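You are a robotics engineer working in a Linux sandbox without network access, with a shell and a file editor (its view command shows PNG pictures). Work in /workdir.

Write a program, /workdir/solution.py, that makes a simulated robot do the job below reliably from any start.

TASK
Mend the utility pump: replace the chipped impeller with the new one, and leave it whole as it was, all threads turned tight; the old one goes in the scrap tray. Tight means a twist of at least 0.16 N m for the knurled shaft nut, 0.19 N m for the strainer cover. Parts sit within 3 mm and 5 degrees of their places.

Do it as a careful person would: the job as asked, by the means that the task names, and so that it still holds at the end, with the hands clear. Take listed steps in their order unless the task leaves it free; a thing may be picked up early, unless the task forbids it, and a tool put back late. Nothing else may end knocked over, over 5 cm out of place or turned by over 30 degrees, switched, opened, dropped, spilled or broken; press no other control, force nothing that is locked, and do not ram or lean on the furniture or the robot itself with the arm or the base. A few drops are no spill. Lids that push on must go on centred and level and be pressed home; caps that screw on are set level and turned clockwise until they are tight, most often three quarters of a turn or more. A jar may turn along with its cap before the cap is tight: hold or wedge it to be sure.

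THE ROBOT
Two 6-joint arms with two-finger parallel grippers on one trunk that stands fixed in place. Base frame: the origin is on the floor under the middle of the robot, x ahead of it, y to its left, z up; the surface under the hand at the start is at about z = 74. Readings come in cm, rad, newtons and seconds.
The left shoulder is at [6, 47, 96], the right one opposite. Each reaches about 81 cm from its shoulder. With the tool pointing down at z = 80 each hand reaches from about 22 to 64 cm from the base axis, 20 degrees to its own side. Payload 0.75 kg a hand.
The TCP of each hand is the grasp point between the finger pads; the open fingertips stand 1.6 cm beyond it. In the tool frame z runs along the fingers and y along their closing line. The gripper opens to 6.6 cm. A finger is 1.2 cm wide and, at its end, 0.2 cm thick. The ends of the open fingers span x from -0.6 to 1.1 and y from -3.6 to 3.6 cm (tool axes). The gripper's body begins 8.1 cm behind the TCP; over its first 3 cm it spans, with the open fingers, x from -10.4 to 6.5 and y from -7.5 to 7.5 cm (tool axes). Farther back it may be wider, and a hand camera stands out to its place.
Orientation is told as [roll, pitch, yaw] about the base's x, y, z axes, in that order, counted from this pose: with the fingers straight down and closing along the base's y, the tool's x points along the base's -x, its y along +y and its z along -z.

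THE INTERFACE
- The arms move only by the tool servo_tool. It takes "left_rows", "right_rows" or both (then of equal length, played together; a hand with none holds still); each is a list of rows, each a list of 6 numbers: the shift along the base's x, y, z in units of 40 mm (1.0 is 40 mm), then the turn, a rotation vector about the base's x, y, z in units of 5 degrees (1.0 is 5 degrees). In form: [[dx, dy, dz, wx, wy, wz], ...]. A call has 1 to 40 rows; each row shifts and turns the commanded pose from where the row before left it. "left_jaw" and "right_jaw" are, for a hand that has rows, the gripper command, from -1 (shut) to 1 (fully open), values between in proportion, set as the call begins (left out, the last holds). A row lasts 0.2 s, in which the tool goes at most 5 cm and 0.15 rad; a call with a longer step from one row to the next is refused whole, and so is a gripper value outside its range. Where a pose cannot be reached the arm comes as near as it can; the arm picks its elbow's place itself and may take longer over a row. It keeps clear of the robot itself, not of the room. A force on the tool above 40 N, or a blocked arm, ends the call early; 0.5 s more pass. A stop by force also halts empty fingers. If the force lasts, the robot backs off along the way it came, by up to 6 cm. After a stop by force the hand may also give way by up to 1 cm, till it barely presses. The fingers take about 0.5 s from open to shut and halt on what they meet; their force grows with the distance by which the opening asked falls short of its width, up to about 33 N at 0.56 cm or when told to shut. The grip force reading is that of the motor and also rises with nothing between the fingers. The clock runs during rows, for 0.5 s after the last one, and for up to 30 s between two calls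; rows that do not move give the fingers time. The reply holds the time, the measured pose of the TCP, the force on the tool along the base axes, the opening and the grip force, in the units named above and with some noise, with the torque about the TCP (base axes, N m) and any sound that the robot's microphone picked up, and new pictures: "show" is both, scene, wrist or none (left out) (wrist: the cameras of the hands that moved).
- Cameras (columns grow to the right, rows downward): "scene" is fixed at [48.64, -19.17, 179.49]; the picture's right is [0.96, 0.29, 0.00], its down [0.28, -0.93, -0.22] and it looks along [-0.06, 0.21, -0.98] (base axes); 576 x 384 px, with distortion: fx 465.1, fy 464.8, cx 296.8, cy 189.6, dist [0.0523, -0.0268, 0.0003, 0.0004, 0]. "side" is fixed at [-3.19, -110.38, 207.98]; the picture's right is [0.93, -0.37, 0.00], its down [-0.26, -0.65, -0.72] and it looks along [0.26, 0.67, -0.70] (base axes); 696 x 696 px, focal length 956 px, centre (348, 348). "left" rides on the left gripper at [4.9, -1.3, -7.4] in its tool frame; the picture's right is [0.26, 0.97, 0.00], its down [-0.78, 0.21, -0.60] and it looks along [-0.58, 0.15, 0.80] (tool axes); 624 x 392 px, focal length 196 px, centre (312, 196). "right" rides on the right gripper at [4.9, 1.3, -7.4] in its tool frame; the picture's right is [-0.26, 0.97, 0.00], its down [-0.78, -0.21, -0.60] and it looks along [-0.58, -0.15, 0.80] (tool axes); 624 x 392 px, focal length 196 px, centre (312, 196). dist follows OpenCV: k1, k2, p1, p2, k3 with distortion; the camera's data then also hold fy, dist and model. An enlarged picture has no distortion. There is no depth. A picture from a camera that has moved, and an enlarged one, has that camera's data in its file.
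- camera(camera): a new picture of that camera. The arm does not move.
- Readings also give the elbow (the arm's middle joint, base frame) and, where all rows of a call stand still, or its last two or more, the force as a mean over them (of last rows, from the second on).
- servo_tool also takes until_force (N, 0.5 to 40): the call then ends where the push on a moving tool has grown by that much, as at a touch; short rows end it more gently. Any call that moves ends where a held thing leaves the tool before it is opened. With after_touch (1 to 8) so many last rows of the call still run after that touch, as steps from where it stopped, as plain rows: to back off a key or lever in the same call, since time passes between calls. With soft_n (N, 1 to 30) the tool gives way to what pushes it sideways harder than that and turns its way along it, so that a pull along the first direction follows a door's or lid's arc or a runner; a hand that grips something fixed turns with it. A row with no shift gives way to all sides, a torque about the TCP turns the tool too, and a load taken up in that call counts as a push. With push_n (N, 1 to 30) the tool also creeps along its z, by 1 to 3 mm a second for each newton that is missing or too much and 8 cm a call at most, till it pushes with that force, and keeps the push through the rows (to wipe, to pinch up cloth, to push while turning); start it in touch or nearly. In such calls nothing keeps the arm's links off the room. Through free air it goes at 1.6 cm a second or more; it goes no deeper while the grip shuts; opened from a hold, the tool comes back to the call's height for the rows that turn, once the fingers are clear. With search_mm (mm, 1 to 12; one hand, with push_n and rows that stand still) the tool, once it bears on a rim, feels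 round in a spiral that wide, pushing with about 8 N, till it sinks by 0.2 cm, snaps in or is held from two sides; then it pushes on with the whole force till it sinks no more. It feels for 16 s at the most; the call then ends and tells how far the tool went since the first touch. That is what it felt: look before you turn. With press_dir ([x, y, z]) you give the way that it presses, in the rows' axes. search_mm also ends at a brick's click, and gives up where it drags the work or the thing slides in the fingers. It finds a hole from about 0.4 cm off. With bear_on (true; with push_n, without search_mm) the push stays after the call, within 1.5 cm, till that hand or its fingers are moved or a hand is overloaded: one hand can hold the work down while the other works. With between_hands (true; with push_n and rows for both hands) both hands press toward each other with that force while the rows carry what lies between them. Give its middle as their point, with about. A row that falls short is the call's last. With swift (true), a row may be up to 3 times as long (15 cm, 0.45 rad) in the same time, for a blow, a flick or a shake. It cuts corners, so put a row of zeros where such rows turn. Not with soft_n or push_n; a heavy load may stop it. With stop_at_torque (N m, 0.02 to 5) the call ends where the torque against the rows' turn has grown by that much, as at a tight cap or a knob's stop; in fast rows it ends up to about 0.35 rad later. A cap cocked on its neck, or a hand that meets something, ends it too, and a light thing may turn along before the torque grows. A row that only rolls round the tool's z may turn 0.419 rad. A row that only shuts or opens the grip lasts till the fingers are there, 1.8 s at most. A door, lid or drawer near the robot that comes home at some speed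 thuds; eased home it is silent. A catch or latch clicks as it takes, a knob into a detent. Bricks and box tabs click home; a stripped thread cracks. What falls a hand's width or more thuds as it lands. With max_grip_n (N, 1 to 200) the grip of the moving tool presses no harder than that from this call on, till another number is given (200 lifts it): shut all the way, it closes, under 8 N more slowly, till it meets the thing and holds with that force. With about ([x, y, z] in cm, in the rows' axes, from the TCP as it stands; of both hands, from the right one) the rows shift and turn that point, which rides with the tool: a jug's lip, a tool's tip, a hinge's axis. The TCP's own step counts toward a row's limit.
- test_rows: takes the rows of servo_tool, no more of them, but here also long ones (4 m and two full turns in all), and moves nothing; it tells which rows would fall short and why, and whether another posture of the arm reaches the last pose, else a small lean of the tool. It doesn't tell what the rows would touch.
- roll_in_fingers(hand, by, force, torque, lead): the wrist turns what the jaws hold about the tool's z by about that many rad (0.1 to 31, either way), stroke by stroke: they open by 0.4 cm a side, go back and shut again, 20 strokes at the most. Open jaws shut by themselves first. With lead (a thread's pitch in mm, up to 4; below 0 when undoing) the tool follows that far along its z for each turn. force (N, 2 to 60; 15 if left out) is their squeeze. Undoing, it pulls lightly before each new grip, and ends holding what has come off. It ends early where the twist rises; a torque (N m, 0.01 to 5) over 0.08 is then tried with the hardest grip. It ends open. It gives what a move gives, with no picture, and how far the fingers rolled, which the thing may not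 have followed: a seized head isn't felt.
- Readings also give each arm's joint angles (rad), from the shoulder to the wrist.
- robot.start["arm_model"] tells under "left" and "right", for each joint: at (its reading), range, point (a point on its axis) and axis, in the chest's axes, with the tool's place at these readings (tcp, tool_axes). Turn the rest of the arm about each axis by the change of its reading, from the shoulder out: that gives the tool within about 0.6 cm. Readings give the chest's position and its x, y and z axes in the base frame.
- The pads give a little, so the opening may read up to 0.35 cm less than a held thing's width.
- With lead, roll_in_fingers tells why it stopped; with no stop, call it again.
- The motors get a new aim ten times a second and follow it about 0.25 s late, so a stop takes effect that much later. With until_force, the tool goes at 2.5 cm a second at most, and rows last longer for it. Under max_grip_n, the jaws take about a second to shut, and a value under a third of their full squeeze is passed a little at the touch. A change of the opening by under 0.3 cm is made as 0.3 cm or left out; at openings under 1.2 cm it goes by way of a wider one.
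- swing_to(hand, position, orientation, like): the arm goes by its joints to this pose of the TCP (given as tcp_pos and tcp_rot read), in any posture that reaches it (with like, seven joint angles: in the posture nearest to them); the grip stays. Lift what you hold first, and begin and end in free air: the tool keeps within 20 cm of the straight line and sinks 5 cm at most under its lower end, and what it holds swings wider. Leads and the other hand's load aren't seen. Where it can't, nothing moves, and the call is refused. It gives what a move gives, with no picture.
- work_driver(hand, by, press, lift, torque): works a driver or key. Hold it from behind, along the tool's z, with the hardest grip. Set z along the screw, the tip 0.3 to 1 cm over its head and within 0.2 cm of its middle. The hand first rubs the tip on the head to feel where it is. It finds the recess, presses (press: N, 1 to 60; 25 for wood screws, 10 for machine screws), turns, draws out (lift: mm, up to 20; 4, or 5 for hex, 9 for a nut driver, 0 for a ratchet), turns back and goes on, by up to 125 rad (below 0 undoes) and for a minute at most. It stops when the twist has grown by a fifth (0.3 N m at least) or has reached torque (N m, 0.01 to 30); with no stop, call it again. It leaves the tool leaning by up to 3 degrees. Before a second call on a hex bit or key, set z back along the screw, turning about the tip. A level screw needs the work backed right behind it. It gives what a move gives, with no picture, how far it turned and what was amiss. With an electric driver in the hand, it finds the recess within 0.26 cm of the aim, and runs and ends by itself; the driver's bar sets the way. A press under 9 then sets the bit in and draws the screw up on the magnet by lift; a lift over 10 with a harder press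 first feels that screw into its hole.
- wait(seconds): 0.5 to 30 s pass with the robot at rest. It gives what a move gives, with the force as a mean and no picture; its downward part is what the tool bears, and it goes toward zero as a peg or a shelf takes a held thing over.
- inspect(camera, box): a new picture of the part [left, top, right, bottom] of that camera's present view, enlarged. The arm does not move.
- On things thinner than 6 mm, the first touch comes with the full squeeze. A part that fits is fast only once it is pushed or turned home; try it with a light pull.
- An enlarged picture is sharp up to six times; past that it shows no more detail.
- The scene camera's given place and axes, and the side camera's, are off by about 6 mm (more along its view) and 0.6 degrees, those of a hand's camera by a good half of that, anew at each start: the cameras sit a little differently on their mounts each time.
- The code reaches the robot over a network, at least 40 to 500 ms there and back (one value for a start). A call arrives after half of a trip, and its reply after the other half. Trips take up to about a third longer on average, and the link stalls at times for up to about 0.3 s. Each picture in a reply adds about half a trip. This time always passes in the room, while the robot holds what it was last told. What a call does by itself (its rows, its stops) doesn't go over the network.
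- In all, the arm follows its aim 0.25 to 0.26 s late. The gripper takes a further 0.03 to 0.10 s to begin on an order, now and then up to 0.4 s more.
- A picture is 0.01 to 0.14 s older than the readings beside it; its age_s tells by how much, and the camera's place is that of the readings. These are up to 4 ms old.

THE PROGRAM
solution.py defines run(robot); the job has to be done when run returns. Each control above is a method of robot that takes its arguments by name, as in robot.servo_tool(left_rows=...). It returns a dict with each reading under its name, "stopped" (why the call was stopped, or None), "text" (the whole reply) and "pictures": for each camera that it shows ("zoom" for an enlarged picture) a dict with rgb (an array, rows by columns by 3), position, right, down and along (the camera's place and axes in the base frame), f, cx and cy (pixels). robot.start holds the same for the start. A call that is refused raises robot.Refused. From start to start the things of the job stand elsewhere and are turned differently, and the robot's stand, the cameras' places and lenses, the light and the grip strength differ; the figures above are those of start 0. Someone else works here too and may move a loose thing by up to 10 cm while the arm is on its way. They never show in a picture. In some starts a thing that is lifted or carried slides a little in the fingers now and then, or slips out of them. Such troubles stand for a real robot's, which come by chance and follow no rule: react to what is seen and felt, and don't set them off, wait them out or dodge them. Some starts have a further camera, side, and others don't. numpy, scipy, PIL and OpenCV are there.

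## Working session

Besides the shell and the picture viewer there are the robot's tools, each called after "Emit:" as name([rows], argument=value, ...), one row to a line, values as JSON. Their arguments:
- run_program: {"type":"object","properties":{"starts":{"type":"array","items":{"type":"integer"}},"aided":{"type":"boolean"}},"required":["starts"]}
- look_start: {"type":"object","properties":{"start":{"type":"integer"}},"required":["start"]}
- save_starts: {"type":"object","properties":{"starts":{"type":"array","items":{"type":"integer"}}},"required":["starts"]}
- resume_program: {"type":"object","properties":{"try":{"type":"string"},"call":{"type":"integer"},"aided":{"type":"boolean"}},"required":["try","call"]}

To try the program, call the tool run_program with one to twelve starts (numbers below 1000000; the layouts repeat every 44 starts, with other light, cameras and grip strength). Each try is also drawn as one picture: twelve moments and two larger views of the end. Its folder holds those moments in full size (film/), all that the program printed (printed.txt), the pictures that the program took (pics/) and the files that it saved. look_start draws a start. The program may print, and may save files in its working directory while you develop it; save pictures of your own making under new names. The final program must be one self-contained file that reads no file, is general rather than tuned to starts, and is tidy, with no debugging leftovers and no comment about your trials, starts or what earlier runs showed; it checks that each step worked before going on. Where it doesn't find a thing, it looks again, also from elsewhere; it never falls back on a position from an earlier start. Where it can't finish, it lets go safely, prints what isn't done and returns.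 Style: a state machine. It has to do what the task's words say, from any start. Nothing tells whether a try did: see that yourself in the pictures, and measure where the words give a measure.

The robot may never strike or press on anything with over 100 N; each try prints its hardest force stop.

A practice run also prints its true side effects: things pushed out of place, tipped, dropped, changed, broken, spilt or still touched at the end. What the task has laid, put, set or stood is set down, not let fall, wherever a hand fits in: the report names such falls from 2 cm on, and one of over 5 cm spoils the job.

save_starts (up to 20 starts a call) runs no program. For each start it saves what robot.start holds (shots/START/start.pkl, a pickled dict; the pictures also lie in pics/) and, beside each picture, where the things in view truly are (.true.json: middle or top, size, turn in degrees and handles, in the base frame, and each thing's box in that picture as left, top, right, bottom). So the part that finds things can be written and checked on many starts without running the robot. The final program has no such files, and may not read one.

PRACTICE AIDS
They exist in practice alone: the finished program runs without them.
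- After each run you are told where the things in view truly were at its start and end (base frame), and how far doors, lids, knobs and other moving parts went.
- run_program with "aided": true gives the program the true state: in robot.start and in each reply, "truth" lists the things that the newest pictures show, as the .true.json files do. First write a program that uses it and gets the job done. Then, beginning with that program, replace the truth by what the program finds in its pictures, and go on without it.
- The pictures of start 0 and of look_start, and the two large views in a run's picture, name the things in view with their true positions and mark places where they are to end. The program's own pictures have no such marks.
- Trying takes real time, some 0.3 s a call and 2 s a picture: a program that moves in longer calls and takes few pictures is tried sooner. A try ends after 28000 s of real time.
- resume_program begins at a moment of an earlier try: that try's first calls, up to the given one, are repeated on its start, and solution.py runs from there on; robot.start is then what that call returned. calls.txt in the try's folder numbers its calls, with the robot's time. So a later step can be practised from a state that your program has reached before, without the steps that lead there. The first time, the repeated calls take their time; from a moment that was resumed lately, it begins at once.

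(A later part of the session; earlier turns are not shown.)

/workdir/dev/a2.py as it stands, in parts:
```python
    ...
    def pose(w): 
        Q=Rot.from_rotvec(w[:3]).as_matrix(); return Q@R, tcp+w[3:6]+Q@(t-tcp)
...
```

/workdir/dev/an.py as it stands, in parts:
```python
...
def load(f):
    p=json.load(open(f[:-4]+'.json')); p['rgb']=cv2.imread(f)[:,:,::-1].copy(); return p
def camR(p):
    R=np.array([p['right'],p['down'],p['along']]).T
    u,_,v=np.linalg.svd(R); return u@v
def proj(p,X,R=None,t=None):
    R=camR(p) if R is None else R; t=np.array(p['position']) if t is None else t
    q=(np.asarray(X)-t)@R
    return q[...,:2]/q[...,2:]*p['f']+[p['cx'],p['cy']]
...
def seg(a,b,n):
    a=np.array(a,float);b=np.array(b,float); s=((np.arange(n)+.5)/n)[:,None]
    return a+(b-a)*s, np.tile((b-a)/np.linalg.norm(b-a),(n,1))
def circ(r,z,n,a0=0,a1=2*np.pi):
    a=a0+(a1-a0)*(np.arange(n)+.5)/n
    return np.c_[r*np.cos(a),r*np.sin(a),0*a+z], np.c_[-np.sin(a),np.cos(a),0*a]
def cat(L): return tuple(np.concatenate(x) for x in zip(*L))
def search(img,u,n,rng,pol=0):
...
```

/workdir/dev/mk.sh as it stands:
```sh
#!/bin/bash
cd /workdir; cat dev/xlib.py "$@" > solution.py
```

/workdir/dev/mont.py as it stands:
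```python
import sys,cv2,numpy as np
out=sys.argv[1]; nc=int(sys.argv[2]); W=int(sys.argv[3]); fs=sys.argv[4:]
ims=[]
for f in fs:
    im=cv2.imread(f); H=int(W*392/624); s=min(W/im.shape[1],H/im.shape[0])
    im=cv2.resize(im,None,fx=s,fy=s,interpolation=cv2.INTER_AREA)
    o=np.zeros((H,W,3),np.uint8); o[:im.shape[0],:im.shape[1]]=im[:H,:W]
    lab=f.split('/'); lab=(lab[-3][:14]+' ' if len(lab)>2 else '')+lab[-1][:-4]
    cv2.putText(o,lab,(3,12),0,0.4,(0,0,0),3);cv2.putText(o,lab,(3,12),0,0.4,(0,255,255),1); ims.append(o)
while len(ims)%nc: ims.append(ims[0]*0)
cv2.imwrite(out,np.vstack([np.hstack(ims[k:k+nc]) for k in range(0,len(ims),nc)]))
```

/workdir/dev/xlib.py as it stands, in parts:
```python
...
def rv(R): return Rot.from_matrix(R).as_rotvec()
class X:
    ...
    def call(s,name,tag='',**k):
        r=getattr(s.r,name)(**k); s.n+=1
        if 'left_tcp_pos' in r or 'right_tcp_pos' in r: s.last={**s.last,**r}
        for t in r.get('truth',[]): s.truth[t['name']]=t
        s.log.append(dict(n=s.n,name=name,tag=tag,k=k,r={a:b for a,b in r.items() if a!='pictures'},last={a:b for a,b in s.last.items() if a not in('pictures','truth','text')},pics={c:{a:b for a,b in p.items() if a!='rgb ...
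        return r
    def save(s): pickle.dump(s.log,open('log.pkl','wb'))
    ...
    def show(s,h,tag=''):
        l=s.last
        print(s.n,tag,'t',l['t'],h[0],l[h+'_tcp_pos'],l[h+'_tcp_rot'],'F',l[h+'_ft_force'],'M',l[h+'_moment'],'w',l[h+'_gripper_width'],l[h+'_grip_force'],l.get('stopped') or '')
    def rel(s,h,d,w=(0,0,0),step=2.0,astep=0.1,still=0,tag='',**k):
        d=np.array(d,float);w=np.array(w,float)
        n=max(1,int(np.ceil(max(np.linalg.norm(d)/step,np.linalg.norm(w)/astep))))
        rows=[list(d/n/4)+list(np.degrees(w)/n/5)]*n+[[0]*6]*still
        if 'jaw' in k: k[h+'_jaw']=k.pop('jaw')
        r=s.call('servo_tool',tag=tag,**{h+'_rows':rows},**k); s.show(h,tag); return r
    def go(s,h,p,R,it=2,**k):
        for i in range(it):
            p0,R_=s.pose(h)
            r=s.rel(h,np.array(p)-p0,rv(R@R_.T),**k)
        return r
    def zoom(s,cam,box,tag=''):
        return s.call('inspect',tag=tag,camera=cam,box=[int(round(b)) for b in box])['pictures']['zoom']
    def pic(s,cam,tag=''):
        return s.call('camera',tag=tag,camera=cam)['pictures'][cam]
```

Emit:
run_program(starts=[0], aided=true)

```text
start 0: the program ran to its end; ended at 94 s after 22 calls; force stops 0; side effects: pump cover is still touched; picture: runs/004_start0/film.png
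truly, at the start (base frame, cm): new impeller middle [31.0, -2.5, 76.9], turned -90.0 degrees; strainer cover middle [38.5, 10.0, 90.3], turned -90.0 degrees; scrap tray inside top [63.9, -21.5, 74.4], turned -91.0 degrees; utility pump middle [40.0, 10.0, 83.0], turned -90.0 degrees; pump repair board middle [36.5, 10.0, 75.5], turned -90.0 degrees; leaflet middle [65.4, 8.5, 87.3], turned -80.0 degrees
truly, at the end (base frame, cm): new impeller middle [31.0, -2.5, 76.9], turned -90.0 degrees; strainer cover middle [38.5, 9.9, 90.4], turned -27.0 degrees; scrap tray inside top [63.9, -21.5, 74.4], turned -91.0 degrees; utility pump middle [40.0, 9.9, 83.0], turned -90.0 degrees; pump repair board middle [36.5, 10.0, 75.5], turned -90.0 degrees; leaflet middle [65.4, 8.5, 87.3], turned -80.0 degrees; scrap tray middle [63.9, -21.5, 75.3], turned -91.0 degrees
1  t 2.7 r [29.84, -35.06, 105.75] [0.012, 0.005, -0.002] F [6.3, 4.1, 2.9] M [-0.01, 0.16, -0.1] w 6.59 0.0 
2  t 5.5 l [34.51, 27.75, 99.99] [0.0, 0.005, 0.0] F [7.0, -6.4, 0.8] M [0.07, 0.06, 0.09] w 6.59 0.1 
3  t 8.2 l [34.55, 28.16, 84.5] [-0.012, -0.012, -0.001] F [1.1, -0.4, 3.4] M [0.01, 0.13, 0.04] w 6.59 0.1 
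7  t 10.6 l [34.49, 28.21, 84.38] [-0.012, -0.014, -0.002] F [2.0, -1.0, 2.9] M [0.01, 0.09, 0.04] w 1.04 0.1 
9  t 12.7 l [34.48, 28.22, 84.36] [-0.012, -0.013, -0.002] F [1.2, -1.8, 0.7] M [-0.06, 0.04, 0.03] w 6.59 0.1 
10  t 15.5 l [34.26, 28.25, 99.29] [0.01, 0.021, 0.0] F [1.2, -0.2, -4.8] M [-0.13, -0.06, -0.06] w 6.59 0.0 
11  t 18.6 l [39.08, 9.21, 97.08] [0.009, -0.064, -0.037] F [-8.5, 10.1, -3.0] M [-0.12, -0.02, -0.12] w 6.59 0.1 
12  t 20.1 l [39.06, 9.13, 97.03] [0.005, -0.063, -0.035] F [-0.7, 1.7, 1.6] M [-0.03, -0.14, -0.11] w 6.59 0.1 
14  t 21.9 l [38.64, 9.29, 93.05] [0.005, -0.049, -0.033] F [1.0, -0.2, 3.7] M [0.1, 0.05, -0.13] w 6.59 0.1 
15  t 23.4 l [38.67, 9.31, 92.94] [0.007, -0.051, -0.035] F [-0.1, 1.2, 3.5] M [-0.06, 0.15, 0.11] w 6.59 0.0 
18  t 26.5 l [38.61, 9.24, 92.95] [0.007, -0.054, -0.036] F [1.8, -2.8, 4.3] M [-0.04, 0.22, -0.05] w 4.22 11.9 
t: 93.6
left_tcp_pos: [38.49, 8.58, 93.06]
left_tcp_rot: [-0.037, 0.012, 2.119]
left_ft_force: [0.4, -3.4, 1.4]
left_mean force: [0.85, -2.85, 2.65]
left_moment: [0.03, 0.11, -0.05]
left_gripper_width: 6.59
left_grip_force: 0.0
left_joint angles: [0.883, 0.538, 0.0, 1.223, -0.035, 1.361, 3.007]
left_elbow: [19.0, 31.22, 118.69]
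right_tcp_pos: [29.73, -35.32, 105.74]
right_tcp_rot: [0.012, 0.004, 0.0]
right_ft_force: [0.0, 0.2, 0.1]
right_mean force: [0.34, 0.38, -0.1]
right_moment: [-0.02, 0.03, -0.02]
right_gripper_width: 6.59
right_grip_force: 0.0
right_joint angles: [0.449, -0.312, 0.0, 1.906, 0.012, 1.548, 0.447]
right_elbow: [2.81, -48.5, 126.37]
chest position: [0.01, 0.01, 96.01]
chest axes: [[1.0, 0.0, 0.0], [0.0, 1.0, 0.0], [0.0, 0.0, 1.0]]
fingers rolled: -1.03
strokes: 4
20  t 93.6 l [38.49, 8.58, 93.06] [-0.037, 0.012, 2.119] F [0.4, -3.4, 1.4] M [0.03, 0.11, -0.05] w 6.59 0.0
```

```bash
cd /workdir; python3 dev/mont.py m.png 3 624 $(ls runs/004_start0/pics/*.png | grep -v 000_ | head -12)
```

```text
(no output)
```

View /workdir/m.png

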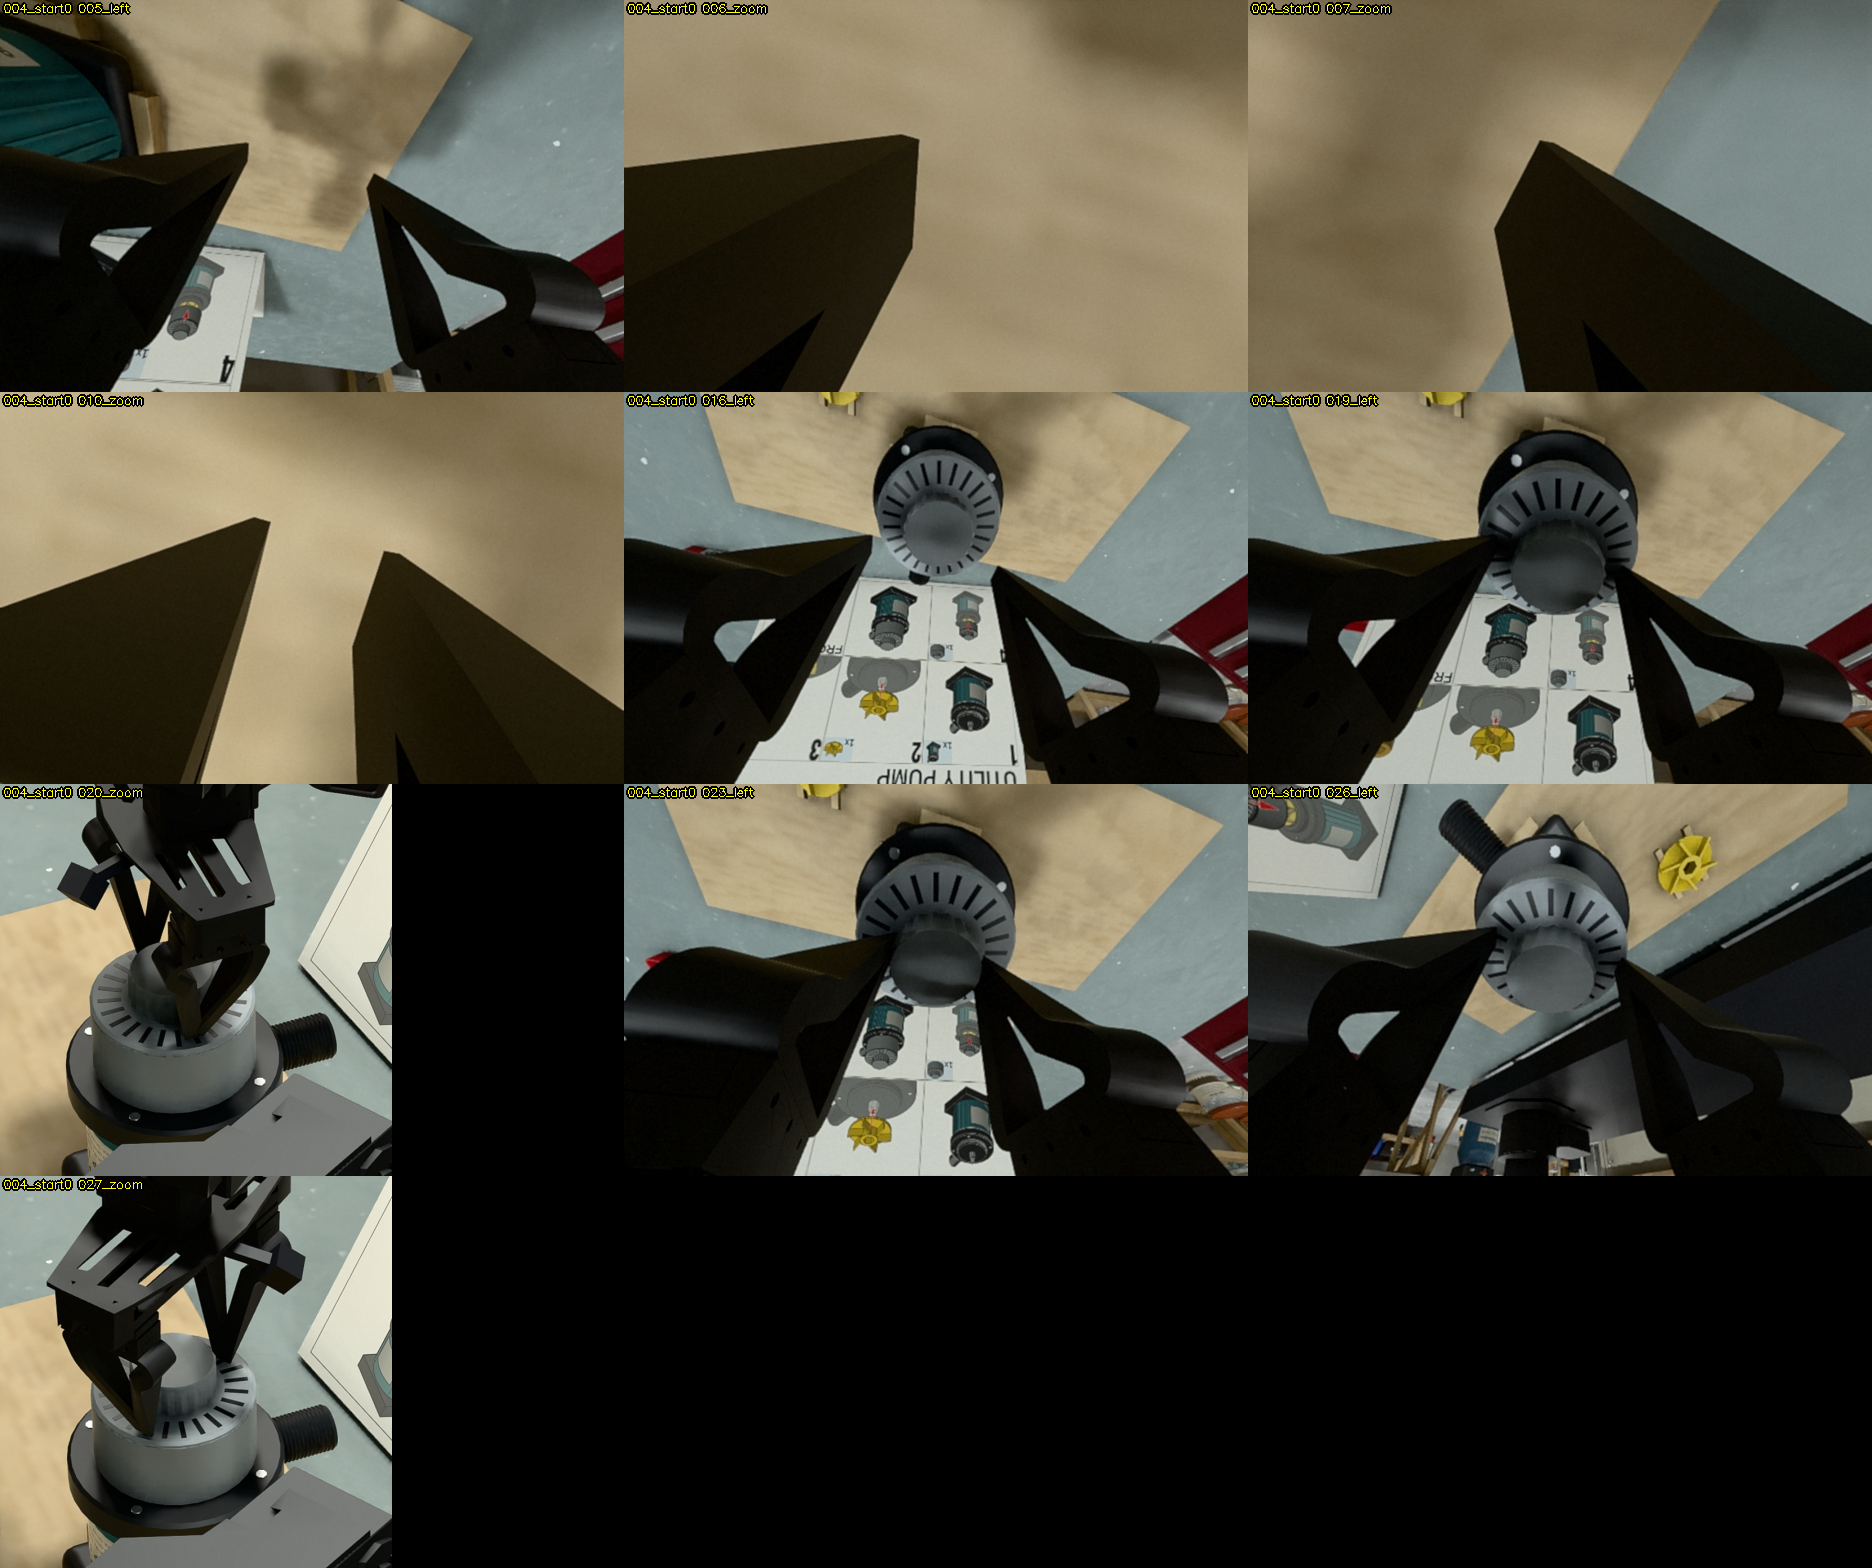

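```bash
cd /workdir; cat runs/004_start0/calls.txt | tail -9; cat > dev/e3.py <<'E'
def roll(x,h,a,dz=0,step=0.3,**k):
    p,R=x.pose(h); z=R[:,2]
    return x.rel(h,-z*dz,z*a,astep=step,**k)
def run(robot):
    x=X(robot); h='left'
    x.show(h)
    roll(x,h,3.6,step=0.14,still=2)
    x.pic(h)
    x.rel(h,[0,0,0],jaw=-1,still=4,max_grip_n=200)
    for i in range(11):
        roll(x,h,-0.5,dz=0.3*0.5/6.28,step=0.1,still=1)
    x.pic(h)
    x.zoom('side',[270,260,380,370])
    for i in range(4):
        x.rel(h,[0,0,0.4],still=2)
    x.pic(h)
    x.zoom('side',[270,260,380,370])
    x.save()
E
dev/mk.sh dev/e3.py
```

```text
14 21.9 s servo_tool
15 23.4 s servo_tool
16 23.5 s camera
17 23.6 s inspect
18 26.5 s servo_tool
19 26.6 s camera
20 93.6 s roll_in_fingers
21 93.7 s camera
22 93.8 s inspect
```

Emit:
resume_program(try="004_start0", call=15, aided=true)

```text
start 0: the program ran to its end; ended at 57 s after 22 calls; force stops 0; side effects: pump cover is still touched; picture: runs/005_start0/film.png
truly, at the start (base frame, cm): new impeller middle [31.0, -2.5, 76.9], turned -90.0 degrees; strainer cover middle [38.5, 10.0, 90.3], turned -90.0 degrees; scrap tray inside top [63.9, -21.5, 74.4], turned -91.0 degrees; utility pump middle [40.0, 10.0, 83.0], turned -90.0 degrees; pump repair board middle [36.5, 10.0, 75.5], turned -90.0 degrees; leaflet middle [65.4, 8.5, 87.3], turned -80.0 degrees
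truly, at the end (base frame, cm): new impeller middle [31.0, -2.5, 76.9], turned -90.0 degrees; strainer cover middle [38.4, 10.1, 90.7], turned -137.0 degrees; scrap tray inside top [63.9, -21.5, 74.4], turned -91.0 degrees; utility pump middle [39.9, 10.1, 83.0], turned -91.0 degrees; pump repair board middle [36.5, 10.0, 75.5], turned -90.0 degrees; leaflet middle [65.4, 8.5, 87.3], turned -80.0 degrees; scrap tray middle [63.9, -21.5, 75.3], turned -91.0 degrees
0  t 23.4 l [38.68, 9.34, 92.94] [0.007, -0.05, -0.035] F [-0.6, 2.0, 3.3] M [-0.1, 0.15, 0.13] w 6.59 0.1 
1  t 29.6 l [38.96, 9.48, 93.02] [-0.047, 0.024, 2.66] F [-1.7, 2.8, 2.1] M [-0.14, -0.11, 0.09] w 6.59 0.1 
3  t 31.5 l [38.69, 9.05, 93.0] [-0.044, 0.028, 2.649] F [2.6, -3.3, 3.6] M [0.29, 0.02, 0.09] w 4.11 32.6 
4  t 33.3 l [38.74, 9.23, 93.03] [-0.025, 0.042, -3.142] F [-0.1, 1.8, 2.3] M [-1.07, -0.13, -0.19] w 4.11 33.1 
5  t 35.1 l [38.71, 9.37, 93.06] [-0.007, 0.051, -2.637] F [-4.8, 6.2, 2.5] M [-0.98, -0.44, -0.2] w 4.14 32.9 
6  t 37.1 l [38.56, 9.46, 93.08] [0.012, 0.054, -2.138] F [-6.2, 7.8, 3.8] M [-0.43, -0.32, -0.15] w 4.14 33.0 
7  t 38.9 l [38.37, 9.5, 93.11] [0.037, 0.05, -1.641] F [-8.5, 10.6, 3.6] M [-0.1, 0.27, -0.2] w 4.11 33.1 
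8  t 40.7 l [38.24, 9.41, 93.1] [0.055, 0.036, -1.141] F [-10.4, 13.3, 3.2] M [-0.34, 0.28, -0.15] w 4.11 33.2 
9  t 42.4 l [38.13, 9.28, 93.14] [0.065, 0.01, -0.641] F [-8.7, 11.5, 2.9] M [-1.07, 0.69, -0.21] w 4.14 32.9 
10  t 44.2 l [38.04, 8.84, 93.28] [0.065, -0.028, -0.143] F [-9.5, 10.4, 3.1] M [-1.39, 0.48, -0.17] w 4.14 33.2 
11  t 46.0 l [38.1, 8.51, 93.36] [0.049, -0.059, 0.353] F [-7.7, 9.9, 2.6] M [-1.59, -0.3, -0.22] w 4.14 33.1 
12  t 47.8 l [38.22, 8.55, 93.37] [0.015, -0.08, 0.849] F [-6.8, 7.4, 3.9] M [-1.38, -0.71, -0.17] w 4.14 32.8 
13  t 49.6 l [38.37, 8.71, 93.35] [-0.018, -0.086, 1.347] F [1.2, -2.1, 7.1] M [0.08, 0.43, -0.2] w 4.14 32.5 
14  t 51.4 l [38.56, 8.73, 93.34] [-0.052, -0.061, 1.855] F [1.5, -3.7, 4.2] M [-0.08, 0.63, -0.13] w 4.11 32.4 
17  t 52.8 l [38.56, 8.74, 93.34] [-0.052, -0.063, 1.857] F [-1.9, 1.9, -0.6] M [-0.5, -0.01, -0.16] w 4.11 32.5 
18  t 54.0 l [38.56, 8.76, 93.34] [-0.05, -0.066, 1.857] F [-3.9, 4.2, -6.7] M [-0.57, -0.45, -0.17] w 4.11 32.3 
19  t 55.2 l [38.49, 8.8, 93.32] [-0.05, -0.073, 1.857] F [-5.5, 5.2, -8.6] M [-0.64, -0.76, -0.11] w 4.11 32.1 
20  t 56.4 l [38.49, 8.89, 93.37] [-0.05, -0.079, 1.857] F [-4.6, 6.1, -13.0] M [-0.74, -0.67, -0.14] w 4.11 31.6
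```

```bash
cd /workdir/dev; cat > a3.py <<'E'
from an import *
s=pickle.load(open('../shots/0/start.pkl','rb')); m=s['arm_model']['left']
R0=np.diag([-1.,1,-1])
def fk(q):
    R=np.eye(3);t=np.zeros(3)
    for j in (0,1,3,4,5,6):
        a=np.array(m['axis'][j]);a/=np.linalg.norm(a);p=np.array(m['point'][j]);Q=Rot.from_rotvec(a*(q[j]-m['at'][j])).as_matrix()
        t=t+R@(p-Q@p);R=R@Q
    return R@m['tcp']+t+[0,0,96],R@np.array(m['tool_axes']).T
for run in('003','005'):
  for e in pickle.load(open(f'../runs/{run}_start0/log.pkl','rb'))[::3]:
    l=e['last'];p,R=fk(l['left_joint angles']);Rr=Rot.from_euler('xyz',l['left_tcp_rot']).as_matrix()@R0
    print(p-l['left_tcp_pos'],Rot.from_matrix(R@Rr.T).as_rotvec())
for i in range(6):
    m=pickle.load(open(f'../shots/{i}/start.pkl','rb'))['arm_model']['left']; P=np.array(m['point']); print(np.linalg.norm(np.diff(np.r_[P,[m['tcp']]],axis=0),axis=1), P[1])
E
python3 a3.py; cat ../runs/005_start0/calls.txt | tail -8
```

```text
[-0.002  0.013 -0.011] [-0.001 -0.     0.002]
[-0.05  -0.004 -0.069] [ 0.001  0.001 -0.001]
[-0.002 -0.024  0.003] [-0.    -0.    -0.001]
[ 0.036  0.085 -0.031] [0.001 0.    0.001]
[ 0.006 -0.024  0.041] [-0.001 -0.001 -0.   ]
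[0.001 0.006 0.029] [-0.001 -0.001  0.   ]
[-0.008 -0.004 -0.044] [0.001 0.001 0.   ]
[-0.039  0.006 -0.026] [ 0.002 -0.    -0.   ]
[-0.011 -0.022  0.03 ] [-0.001 -0.001 -0.001]
[ 0.027 -0.034 -0.012] [-0.002  0.     0.001]
[ 0.037 -0.009  0.066] [-0.    -0.001  0.001]
[-0.     0.011 -0.023] [ 0.001 -0.     0.001]
[-0.     0.011 -0.023] [ 0.001 -0.     0.001]
[ 0.044 -0.047 -0.033] [-0.001 -0.001 -0.   ]
[ 0.006 -0.031  0.034] [-0.003 -0.001  0.001]
[ 0.059 -0.021  0.029] [-0.    -0.001  0.001]
[-0.025 -0.01   0.029] [-0.     0.001 -0.001]
[-0.013 -0.053  0.085] [-0.002 -0.002 -0.   ]
[-0.018 -0.046 -0.031] [ 0. -0.  0.]
[-0.007 -0.008 -0.047] [-0.001  0.001  0.   ]
[0.006 0.016 0.032] [ 0.    -0.001  0.   ]
[ 4.8    0.    30.591 19.997  9.998 10.472  9.502] [ 6. 47.  0.]
[ 4.8    0.    30.586 19.997  9.995 10.473  9.492] [ 6. 47.  0.]
[ 4.81   0.    30.587 20.003  9.998 10.472  9.502] [ 6. 47.  0.]
[ 4.81   0.    30.588 19.996 10.001 10.482  9.492] [ 6. 47.  0.]
[ 4.81   0.    30.582 20.    10.    10.472  9.502] [ 6. 47.  0.]
[ 4.8    0.    30.586 20.002  9.994 10.472  9.502] [ 6. 47.  0.]
30 51.5 s camera
31 51.6 s inspect
32 52.8 s servo_tool
33 54.0 s servo_tool
34 55.2 s servo_tool
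35 56.4 s servo_tool
36 56.4 s camera
37 56.5 s inspect
```

```bash
cd /workdir; cat >> dev/xlib.py <<'E'
J=(0,1,3,4,5,6)
class Kin:
    def __init__(s,start,h):
        m=start['arm_model'][h]; C=np.array(start['chest axes']).T; o=np.array(start['chest position'])
        s.a=np.array([C@m['axis'][j] for j in J]); s.a/=np.linalg.norm(s.a,axis=1)[:,None]
        s.p=np.array([C@m['point'][j]+o for j in J]); s.at=np.array([m['at'][j] for j in J]); s.rng=np.array([m['range'][j] for j in J])
        s.tcp=C@m['tcp']+o; s.R=Rot.from_matrix(C@np.array(m['tool_axes']).T).as_matrix()
    def fk(s,q,jac=False):
        R=np.eye(3);t=np.zeros(3);A=[];P=[]
        for a,p,Q in zip(s.a,s.p,Rot.from_rotvec(s.a*(q-s.at)[:,None]).as_matrix()):
            A.append(R@a);P.append(R@p+t); t=t+R@(p-Q@p);R=R@Q
        p=R@s.tcp+t
        if jac: return p,R@s.R,np.r_[np.cross(A,p-np.array(P)).T,np.array(A).T]
        return p,R@s.R
    def ik(s,p,R,q):
        q=np.array(q,float)
        for i in range(30):
            p0,R_,Jm=s.fk(q,True); e=np.r_[p-p0,rv(R@R_.T)]
            d=np.linalg.solve(Jm,e); q+=d*min(1,0.4/max(1e-9,abs(d).max()))
            if abs(d).max()<1e-7: break
        return q
def getq(x,h):
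    return x.kin[h].ik(*x.pose(h),np.array(x.last[h+'_joint angles'])[list(J)])
E
cat > dev/e4.py <<'E'
def run(robot):
    x=X(robot); c=np.array(x.truth['strainer cover']['centre']); h='left'
    x.kin={a:Kin(robot.start,a) for a in('left','right')}; K=x.kin[h]
    pc,Rc=x.pose(h)
    x.go('right',[30,-35,105],R0,it=1,step=3)
    p1=np.array([c[0],c[1],101.]); x.rel(h,p1-pc,rv(R0@Rc.T),still=3); pc,Rc=p1,R0
    q0=K.ik(pc,Rc,getq(x,h))
    amp=np.array([0.03,0.03,0.03,0.05,0.05,0.05])
    seq=[0,.5,1,.85,.7,.55,.4,.25,.1,-.1,-.3,-.6,-1,-.85,-.7,-.55,-.4,-.25,-.1,.1,.3,.6,1,0,1,-1,0]
    for s in seq:
        q=q0+amp*s; p,R=K.fk(q)
        r=x.call('servo_tool',left_rows=[list((p-pc)/4)+list(np.degrees(rv(R@Rc.T))/5),[0]*6,[0]*6],show='wrist'); pc,Rc=p,R
        x.log[-1].update(qc=q,q=getq(x,h),q0=q0,s=s)
    x.save()
E
dev/mk.sh dev/e4.py
```

```text
(no output)
```

Emit:
run_program(starts=[0,5,12], aided=true)

```text
start 0: the program crashed; ended at 36 s after 28 calls; force stops 0; side effects: none; picture: runs/006_start0/film.png
truly, at the start (base frame, cm): new impeller middle [31.0, -2.5, 76.9], turned -90.0 degrees; strainer cover middle [38.5, 10.0, 90.3], turned -90.0 degrees; scrap tray inside top [63.9, -21.5, 74.4], turned -91.0 degrees; utility pump middle [40.0, 10.0, 83.0], turned -90.0 degrees; pump repair board middle [36.5, 10.0, 75.5], turned -90.0 degrees; leaflet middle [65.4, 8.5, 87.3], turned -80.0 degrees
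truly, at the end (base frame, cm): new impeller middle [31.0, -2.5, 76.9], turned -90.0 degrees; strainer cover middle [38.5, 10.0, 90.3], turned -90.0 degrees; scrap tray inside top [63.9, -21.5, 74.4], turned -91.0 degrees; utility pump middle [40.0, 10.0, 83.0], turned -90.0 degrees; pump repair board middle [36.5, 10.0, 75.5], turned -90.0 degrees; leaflet middle [65.4, 8.5, 87.3], turned -80.0 degrees
1  t 2.7 r [29.84, -35.06, 105.75] [0.012, 0.005, -0.002] F [6.3, 4.1, 2.9] M [-0.01, 0.16, -0.1] w 6.59 0.0 
2  t 4.7 l [38.1, 10.08, 100.95] [-0.002, 0.002, -0.002] F [-9.1, 8.6, -3.9] M [-0.01, 0.12, 0.1] w 6.59 0.1 
Traceback (most recent call last):
  File "solution.py", line 73, in run
    r=x.call('servo_tool',left_rows=[list((p-pc)/4)+list(np.degrees(rv(R@Rc.T))/5),[0]*6,[0]*6],show='wrist'); pc,Rc=p,R
  File "solution.py", line 14, in call
    r=getattr(s.r,name)(**k); s.n+=1
Refused: row 1 steps farther than a row can; nothing moved

start 5: the program crashed; ended at 36 s after 28 calls; force stops 0; side effects: none; picture: runs/006_start5/film.png
truly, at the start (base frame, cm): new impeller middle [36.0, 7.5, 76.9], turned -90.0 degrees; strainer cover middle [43.5, 20.0, 90.3], turned -90.0 degrees; scrap tray inside top [54.1, -21.5, 74.4], turned -56.0 degrees; utility pump middle [45.0, 20.0, 83.0], turned -90.0 degrees; scrap tray middle [54.1, -21.5, 75.3], turned -56.0 degrees; pump repair board middle [41.5, 20.0, 75.5], turned -90.0 degrees
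truly, at the end (base frame, cm): new impeller middle [36.0, 7.5, 76.9], turned -90.0 degrees; strainer cover middle [43.5, 20.0, 90.3], turned -90.0 degrees; scrap tray inside top [54.1, -21.5, 74.4], turned -56.0 degrees; utility pump middle [45.0, 20.0, 83.0], turned -90.0 degrees; pump repair board middle [41.5, 20.0, 75.5], turned -90.0 degrees; leaflet middle [69.7, 23.8, 87.3], turned -90.0 degrees; scrap tray middle [54.1, -21.5, 75.3], turned -56.0 degrees
1  t 2.4 r [30.12, -34.48, 105.73] [0.007, 0.003, 0.0] F [6.1, 4.2, 3.0] M [-0.05, -0.16, -0.1] w 6.6 0.1 
2  t 5.8 l [43.13, 20.33, 100.5] [0.002, 0.005, 0.005] F [-10.0, 6.2, -3.1] M [0.15, 0.04, 0.12] w 6.6 0.1 
Traceback (most recent call last):
  File "solution.py", line 73, in run
    r=x.call('servo_tool',left_rows=[list((p-pc)/4)+list(np.degrees(rv(R@Rc.T))/5),[0]*6,[0]*6],show='wrist'); pc,Rc=p,R
  File "solution.py", line 14, in call
    r=getattr(s.r,name)(**k); s.n+=1
Refused: row 1 steps farther than a row can; nothing moved

start 12: the program crashed; ended at 36 s after 28 calls; force stops 0; side effects: none; picture: runs/006_start12/film.png
truly, at the start (base frame, cm): new impeller middle [31.0, -12.5, 76.9], turned -90.0 degrees; strainer cover middle [38.5, 0.0, 90.3], turned -90.0 degrees; scrap tray inside top [63.1, -35.4, 74.4], turned -113.0 degrees; utility pump middle [40.0, 0.0, 83.0], turned -90.0 degrees; pump repair board middle [36.5, 0.0, 75.5], turned -90.0 degrees; leaflet middle [66.5, 5.5, 87.3], turned -78.0 degrees
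truly, at the end (base frame, cm): new impeller middle [31.0, -12.5, 76.9], turned -90.0 degrees; strainer cover middle [38.5, 0.0, 90.3], turned -90.0 degrees; scrap tray inside top [63.1, -35.4, 74.4], turned -113.0 degrees; utility pump middle [40.0, 0.0, 83.0], turned -90.0 degrees; pump repair board middle [36.5, 0.0, 75.5], turned -90.0 degrees; leaflet middle [66.5, 5.5, 87.3], turned -78.0 degrees
1  t 2.0 r [30.16, -34.94, 105.3] [0.002, 0.002, -0.004] F [6.2, 4.3, 2.8] M [-0.11, 0.07, -0.11] w 6.59 0.1 
2  t 3.6 l [35.94, 1.19, 101.7] [0.003, 0.004, -0.002] F [-6.0, 9.6, -3.0] M [-0.01, -0.04, 0.11] w 6.59 0.0 
Traceback (most recent call last):
  File "solution.py", line 73, in run
    r=x.call('servo_tool',left_rows=[list((p-pc)/4)+list(np.degrees(rv(R@Rc.T))/5),[0]*6,[0]*6],show='wrist'); pc,Rc=p,R
  File "solution.py", line 14, in call
    r=getattr(s.r,name)(**k); s.n+=1
Refused: row 1 steps farther than a row can; nothing moved
```

```bash
cd /workdir; sed -i 's/,1,0,1,-1,0\]/,1,0,1,0,-1,0]/' dev/e4.py; dev/mk.sh dev/e4.py
```

```text
(no output)
```

Emit:
run_program(starts=[0,5], aided=true)

```text
start 0: the program ran to its end; ended at 39 s after 30 calls; force stops 0; side effects: none; picture: runs/007_start0/film.png
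truly, at the start (base frame, cm): new impeller middle [31.0, -2.5, 76.9], turned -90.0 degrees; strainer cover middle [38.5, 10.0, 90.3], turned -90.0 degrees; scrap tray inside top [63.9, -21.5, 74.4], turned -91.0 degrees; utility pump middle [40.0, 10.0, 83.0], turned -90.0 degrees; pump repair board middle [36.5, 10.0, 75.5], turned -90.0 degrees; leaflet middle [65.4, 8.5, 87.3], turned -80.0 degrees
truly, at the end (base frame, cm): new impeller middle [31.0, -2.5, 76.9], turned -90.0 degrees; strainer cover middle [38.5, 10.0, 90.3], turned -90.0 degrees; scrap tray inside top [63.9, -21.5, 74.4], turned -91.0 degrees; utility pump middle [40.0, 10.0, 83.0], turned -90.0 degrees; pump repair board middle [36.5, 10.0, 75.5], turned -90.0 degrees; leaflet middle [65.4, 8.5, 87.3], turned -80.0 degrees
1  t 2.6 r [29.87, -35.17, 105.75] [0.007, 0.004, -0.003] F [6.3, 3.9, 2.9] M [-0.11, 0.11, -0.1] w 6.59 0.0 
2  t 4.6 l [38.13, 10.06, 100.97] [-0.002, 0.002, -0.002] F [-9.2, 8.8, -4.2] M [-0.06, 0.07, 0.11] w 6.59 0.1

start 5: the program ran to its end; ended at 40 s after 30 calls; force stops 0; side effects: none; picture: runs/007_start5/film.png
truly, at the start (base frame, cm): new impeller middle [36.0, 7.5, 76.9], turned -90.0 degrees; strainer cover middle [43.5, 20.0, 90.3], turned -90.0 degrees; scrap tray inside top [54.1, -21.5, 74.4], turned -56.0 degrees; utility pump middle [45.0, 20.0, 83.0], turned -90.0 degrees; scrap tray middle [54.1, -21.5, 75.3], turned -56.0 degrees; pump repair board middle [41.5, 20.0, 75.5], turned -90.0 degrees
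truly, at the end (base frame, cm): new impeller middle [36.0, 7.5, 76.9], turned -90.0 degrees; strainer cover middle [43.5, 20.0, 90.3], turned -90.0 degrees; scrap tray inside top [54.1, -21.5, 74.4], turned -56.0 degrees; utility pump middle [45.0, 20.0, 83.0], turned -90.0 degrees; pump repair board middle [41.5, 20.0, 75.5], turned -90.0 degrees; leaflet middle [69.7, 23.8, 87.3], turned -90.0 degrees; scrap tray middle [54.1, -21.5, 75.3], turned -56.0 degrees
1  t 2.4 r [30.15, -34.51, 105.74] [0.007, 0.002, 0.0] F [6.1, 4.1, 3.0] M [-0.03, -0.18, -0.1] w 6.6 0.1 
2  t 5.8 l [43.12, 20.22, 100.55] [-0.001, 0.009, 0.002] F [-10.5, 6.4, -3.8] M [0.03, -0.13, 0.13] w 6.6 0.1
```

```bash
cd /workdir/dev; cat > a4.py <<'E'
from an import *
import sys
from xlib import *
import matplotlib
E
python3 -c "import matplotlib" 2>&1 | tail -1
cat > a4.py <<'E'
from an import *
import sys
from xlib import *
C=np.array([[0.26,0.97,0],[-0.78,0.21,-0.6],[-0.58,0.15,0.8]]).T; u,_,vv=np.linalg.svd(C); C=u@vv
tc=-C.T@np.array([4.9,-1.3,-7.4])
def boardfit(p,bc,w,rngs):
    B=np.array([[-11.5,-27,0],[11.5,-27,0],[11.5,27,0],[-11.5,27,0]])+[bc[0],bc[1],75.4]; c=np.array([bc[0]+2,bc[1],0])
    R=camR(p); t=np.array(p['position'])
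    rgb=p['rgb'].astype(np.float32); g=cv2.GaussianBlur(rgb.mean(2),(0,0),0.7); wood=cv2.GaussianBlur(np.clip((rgb[...,0]-rgb[...,2])/(rgb.sum(2)+30)*300,-10,40),(0,0),0.7)
    tcp=t+R@tc
    def pose(w): 
        Q=Rot.from_rotvec(w[:3]).as_matrix(); return Q@R, tcp+w[3:6]+Q@(t-tcp)
    Pb,Tb=cat([seg(B[i],B[(i+1)%4],60) for i in range(4)])
    Pc,Tc=circ(5.6,87.2,80); Pc=Pc+c
    for rng in rngs:
        obs=[]
        for P,T,img,pol in((Pb,Tb,wood,0),(Pc,Tc,wood,0))[:1 if rng<3 else 2]:
            u=proj(p,P,*pose(w)); tt=proj(p,P+0.01*T,*pose(w))-u; tt/=np.linalg.norm(tt,axis=1)[:,None]; n=np.c_[-tt[:,1],tt[:,0]]
            off,s=search(img,u,n,rng,pol)
            ok=(s>5)&(u[:,0]>3)&(u[:,0]<620)&(u[:,1]>3)&(u[:,1]<388)
            if P is Pb:
                for sg in(-1,1): ok&=map_coordinates(g,(u+n*(off+sg*3)[:,None]).T[::-1],order=1)>50
            obs.append((P[ok],(u+n*off[:,None])[ok],n[ok]))
        P,U,N=cat(obs)
        o=least_squares(lambda w:((proj(p,P,*pose(w))-U)*N).sum(1),w,loss='cauchy',f_scale=rng/5); w=o.x
    return w,np.median(abs(o.fun)),len(P)
if __name__=='__main__':
  for st,bc in((0,(36.5,10)),(5,(41.5,20))):
    d=f'../runs/007_start{st}/'; L=[e for e in pickle.load(open(d+'log.pkl','rb')) if 's' in e]
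    fs=sorted(glob.glob(d+'pics/*_left.png'))[1:]; K=Kin(pickle.load(open(f'../shots/{st}/start.pkl','rb')),'left')
    w=np.zeros(6); first=True
    for e,f in zip(L,fs):
        w,med,n=boardfit(load(f),bc,w,(25,20,14,10,6,4,2,2) if first else (6,4,2,2)); first=False
        p,R=K.fk(e['q']); qt=K.ik(p+w[3:],Rot.from_rotvec(w[:3]).as_matrix()@R,e['q'])
        print('%5.2f'%e['s'],'lag',(1000*(e['qc']-e['q'])).round().astype(int),'true-read',(1000*(qt-e['q'])).round().astype(int),np.degrees(w[:3]).round(1),w[3:].round(2),med.round(2),n)
E
python3 a4.py
```

```text
ModuleNotFoundError: No module named 'matplotlib'
 0.00 lag [ -3  12 -20  -3   9  -2] true-read [-26   4 -19  48  53   7] [-0.2  3.5  1.7] [-0.2   0.71  0.41] 0.07 153
 0.50 lag [  5  14 -15   0  16   8] true-read [-26  10 -28  47  59   7] [-0.   3.5  1.7] [-0.12  0.63  0.46] 0.07 150
 1.00 lag [  2  10 -11   5  13   2] true-read [-26  12 -33  47  62   8] [0.1 3.5 1.7] [-0.07  0.6   0.55] 0.08 148
 0.85 lag [ -3   6 -17  -2   9  -6] true-read [-27   9 -28  47  60   7] [0.1 3.5 1.7] [-0.1   0.64  0.55] 0.08 147
 0.70 lag [ -2   2 -14  -1   6  -7] true-read [-26  13 -34  47  62   8] [0.1 3.6 1.7] [-0.08  0.57  0.5 ] 0.08 147
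 0.55 lag [-4 -3 -3 -7  4 -3] true-read [-25  13 -34  46  62   9] [0.1 3.5 1.7] [-0.09  0.57  0.47] 0.07 149
 0.40 lag [-4 -7 -8 -3  6 -2] true-read [-25  13 -35  47  62   9] [0.1 3.5 1.8] [-0.1   0.56  0.47] 0.08 147
 0.25 lag [ -3 -10 -12  -3   6  -1] true-read [-25  12 -33  46  61   9] [0.  3.5 1.8] [-0.12  0.59  0.47] 0.07 148
 0.10 lag [ -4 -15 -14  -6   1  -4] true-read [-24  13 -33  46  61  10] [0.  3.5 1.8] [-0.14  0.55  0.43] 0.09 148
-0.10 lag [ -3 -16 -12  -5   2  -7] true-read [-27   2 -15  48  50   6] [-0.2  3.5  1.8] [-0.19  0.76  0.4 ] 0.09 147
-0.30 lag [ -5 -17 -18  -8   4  -2] true-read [-27   0 -11  49  48   5] [-0.3  3.5  1.7] [-0.23  0.79  0.38] 0.08 150
-0.60 lag [ -3 -14 -20  -6  12  -3] true-read [-27  -3  -6  48  45   6] [-0.4  3.4  1.8] [-0.27  0.84  0.32] 0.07 150
-1.00 lag [ -1 -18 -14 -11  -1   0] true-read [-27   3 -17  50  50   7] [-0.4  3.6  1.8] [-0.24  0.74  0.27] 0.07 140
-0.85 lag [  4  -9 -10  -4   6   9] true-read [-27   1 -11  49  47   7] [-0.4  3.5  1.8] [-0.26  0.79  0.25] 0.06 140
-0.70 lag [  5  -4 -13  -5  11   3] true-read [-27  -1  -9  50  47   6] [-0.5  3.5  1.7] [-0.28  0.81  0.29] 0.06 145
-0.55 lag [  4  -1 -14  -1  12   3] true-read [-27  -3  -7  48  46   6] [-0.4  3.4  1.7] [-0.28  0.83  0.31] 0.08 148
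-0.40 lag [  1   5 -12   3   4   1] true-read [-27  -2  -8  49  46   6] [-0.4  3.4  1.7] [-0.29  0.81  0.32] 0.06 152
-0.25 lag [  6  10 -12  -4  12   6] true-read [-27  -4  -5  48  44   6] [-0.4  3.4  1.7] [-0.29  0.82  0.34] 0.06 156
-0.10 lag [ 5 10 -8 -1  4  8] true-read [-27   0 -11  48  48   6] [-0.3  3.4  1.7] [-0.24  0.8   0.38] 0.08 157
 0.10 lag [ 3 10 -5  2  7 -1] true-read [-26   2 -15  47  50   7] [-0.2  3.4  1.7] [-0.21  0.74  0.38] 0.09 153
 0.30 lag [  4   8 -10   1   4   2] true-read [-26  10 -30  47  59   7] [-0.   3.5  1.7] [-0.12  0.64  0.45] 0.09 149
 0.60 lag [ 3  8 -1 -2  1  4] true-read [-25  15 -37  46  64   9] [0.1 3.5 1.7] [-0.09  0.54  0.48] 0.07 150
 1.00 lag [ 3 13 -7  3  7  1] true-read [-28   8 -27  47  58   6] [-0.   3.5  1.7] [-0.06  0.66  0.57] 0.1 149
 0.00 lag [ -2 -13 -25  -2   6  -7] true-read [-27   5 -20  48  53   6] [-0.2  3.5  1.8] [-0.16  0.71  0.42] 0.08 146
 1.00 lag [ -2  15 -25   3  17  -4] true-read [-28   7 -25  48  58   5] [0.  3.5 1.7] [-0.07  0.7   0.58] 0.09 146
 0.00 lag [ -4  -8 -37  -3  12  -9] true-read [-26   7 -22  48  54   8] [-0.1  3.5  1.8] [-0.17  0.65  0.41] 0.08 145
-1.00 lag [  0 -11 -32  -2  11  -4] true-read [-27   3 -15  49  49   7] [-0.4  3.5  1.8] [-0.24  0.76  0.24] 0.07 137
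 0.00 lag [  8   9 -11   1  11   8] true-read [-27   1 -14  48  50   6] [-0.3  3.5  1.7] [-0.2   0.78  0.39] 0.08 155
 0.00 lag [  1  12 -32  -5  16   0] true-read [  306  1651 -1427 -3036    38  1569] [   4.7 -166.2  -11.8] [  6.8  -27.41 -16.77] nan 0
 0.50 lag [ 11  14 -25  -4  11  13] true-read [  326  1303  -734 -3016   366  1554] [   6.7 -167.1  -12.2] [  6.79 -27.41 -16.77] nan 0
 1.00 lag [  7  14 -18   0  13  10] true-read [-157  639 -139  446   79 1055] [25.5 39.4 70.9] [ -2.06  -0.64 -22.66] 0.05 45
 0.85 lag [  3   9 -24  -5  11   2] true-read [-156  643 -148  445   87 1057] [25.5 39.4 70.9] [ -2.06  -0.64 -22.66] nan 0
 0.70 lag [ -1   5 -27  -7   7  -5] true-read [-155  649 -162  444  102 1061] [25.5 39.4 70.9] [ -2.06  -0.64 -22.66] nan 0
 0.55 lag [ -2   0 -28  -4   9  -1] true-read [-152  661 -189  438  131 1072] [25.5 39.4 70.9] [ -2.06  -0.64 -22.66] nan 0
 0.40 lag [ -5  -5 -22  -3  10  -6] true-read [-146  674 -223  426  169 1091] [26.1 39.3 70.9] [ -2.06  -0.64 -22.66] nan 0
 0.25 lag [ -4  -9 -24  -4   7  -9] true-read [-143  682 -242  421  189 1098] [26.1 39.3 70.9] [ -2.06  -0.64 -22.66] nan 0
 0.10 lag [ -1 -13 -25  -9  10  -1] true-read [-138  690 -264  410  213 1109] [26.1 39.3 70.9] [ -2.06  -0.64 -22.66] nan 0
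-0.10 lag [  0 -15 -18  -5  11   1] true-read [-204  105  755 1289 -882  536] [-34.5  33.4  99.1] [ -1.66  -1.6  -18.72] nan 0
-0.30 lag [ -2 -16 -22  -7   8  -5] true-read [-252  146  750 1407 -754  479] [-37.5  42.9 100.5] [ -1.69  -1.65 -18.63] nan 0
-0.60 lag [ -3 -16 -22  -7   2  -1] true-read [-345  450  831 2070 -125 -833] [-84.7  40.6  60.5] [ -1.52  -1.71 -19.01] nan 0
-1.00 lag [  1 -15 -24 -10   3   4] true-read [ -69 1252 -672 1473  736 -814] [-77.4  75.5 -36.3] [ -9.92  -9.58 -24.57] 0.0 3
-0.85 lag [  5 -11 -19  -7  10  10] true-read [  162  1392 -1130   313  1442 -1514] [-30.7 100.5 -70.4] [-10.45  -9.8  -25.96] 0.0 3
-0.70 lag [  9  -4 -17  -6  15   8] true-read [  839  1468 -1414 -1406   -30  2861] [ 127.7  105.1 -151.4] [ -8.94 -46.92 -28.46] 0.22 52
-0.55 lag [ 6 -1 -9  0  0  8] true-read [  845  1170  -838 -1398  -128  3113] [ 127.7  105.  -152.2] [ -9.16 -49.64 -28.44] 0.23 104
-0.40 lag [ 8  3 -8 -2  6 14] true-read [  839  1096  -689 -1379  -119  3192] [ 127.   104.4 -153.1] [ -8.79 -47.93 -28.03] 0.24 100
-0.25 lag [  9   9 -11  -4  11  11] true-read [  828  1341 -1130 -1418   -32  3038] [ 127.6  105.2 -152.2] [ -8.34 -43.65 -28.19] 0.32 104
-0.10 lag [  6  12 -12   0   9  11] true-read [  816  1359 -1187 -1417   -54  2998] [ 126.2  105.5 -153. ] [ -7.52 -43.58 -27.71] 0.21 81
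 0.10 lag [  9  12 -14  -3  14   9] true-read [  482   884   894  3070   400 -1840] [242.7   6.  -82.8] [-19.03 -11.87 -27.58] 0.05 8
 0.30 lag [  9   9 -12  -4   4  14] true-read [-1082   882   436  -681   327 -1953] [ 107.9 -183.5  115.2] [-23.64  46.42 -26.91] 0.27 11
 0.60 lag [ 9  5 -7  0  5 10] true-read [-1077   885   456  -703   281 -1944] [ 107.9 -183.5  115.2] [-23.64  46.42 -26.91] nan 0
 1.00 lag [11 12 -9 -3 11 14] true-read [-1072   900   476  -743   236 -1926] [ 107.9 -183.5  115.2] [-23.64  46.42 -26.91] nan 0
 0.00 lag [ -1 -14 -28  -5  11  -2] true-read [-1080   890   395  -660   346 -1960] [ 107.9 -183.5  115.2] [-23.64  46.42 -26.91] nan 0
 1.00 lag [ 4  9 -9  1 11  8] true-read [-1075   898   482  -735   224 -1928] [ 107.9 -183.5  115.2] [-23.64  46.42 -26.91] nan 0
 0.00 lag [  1 -14 -17  -5  -3  -1] true-read [-1079   879   414  -663   333 -1961] [ 107.9 -183.5  115.2] [-23.64  46.42 -26.91] nan 0
-1.00 lag [  0 -30   9  -8 -17   0] true-read [-1084   843   367  -562   485 -1993] [ 107.9 -183.5  115.2] [-23.64  46.42 -26.91] nan 0
 0.00 lag [ 0  1 -3 -5  7  6] true-read [-1086   869   429  -636   377 -1965] [ 107.9 -183.5  115.2] [-23.64  46.42 -26.91] nan 0
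numpy/_core/fromnumeric.py:3860: RuntimeWarning: Mean of empty slice.
  return _methods._mean(a, axis=axis, dtype=dtype,
numpy/_core/_methods.py:144: RuntimeWarning: invalid value encountered in scalar divide
  ret = ret.dtype.type(ret / rcount)
```

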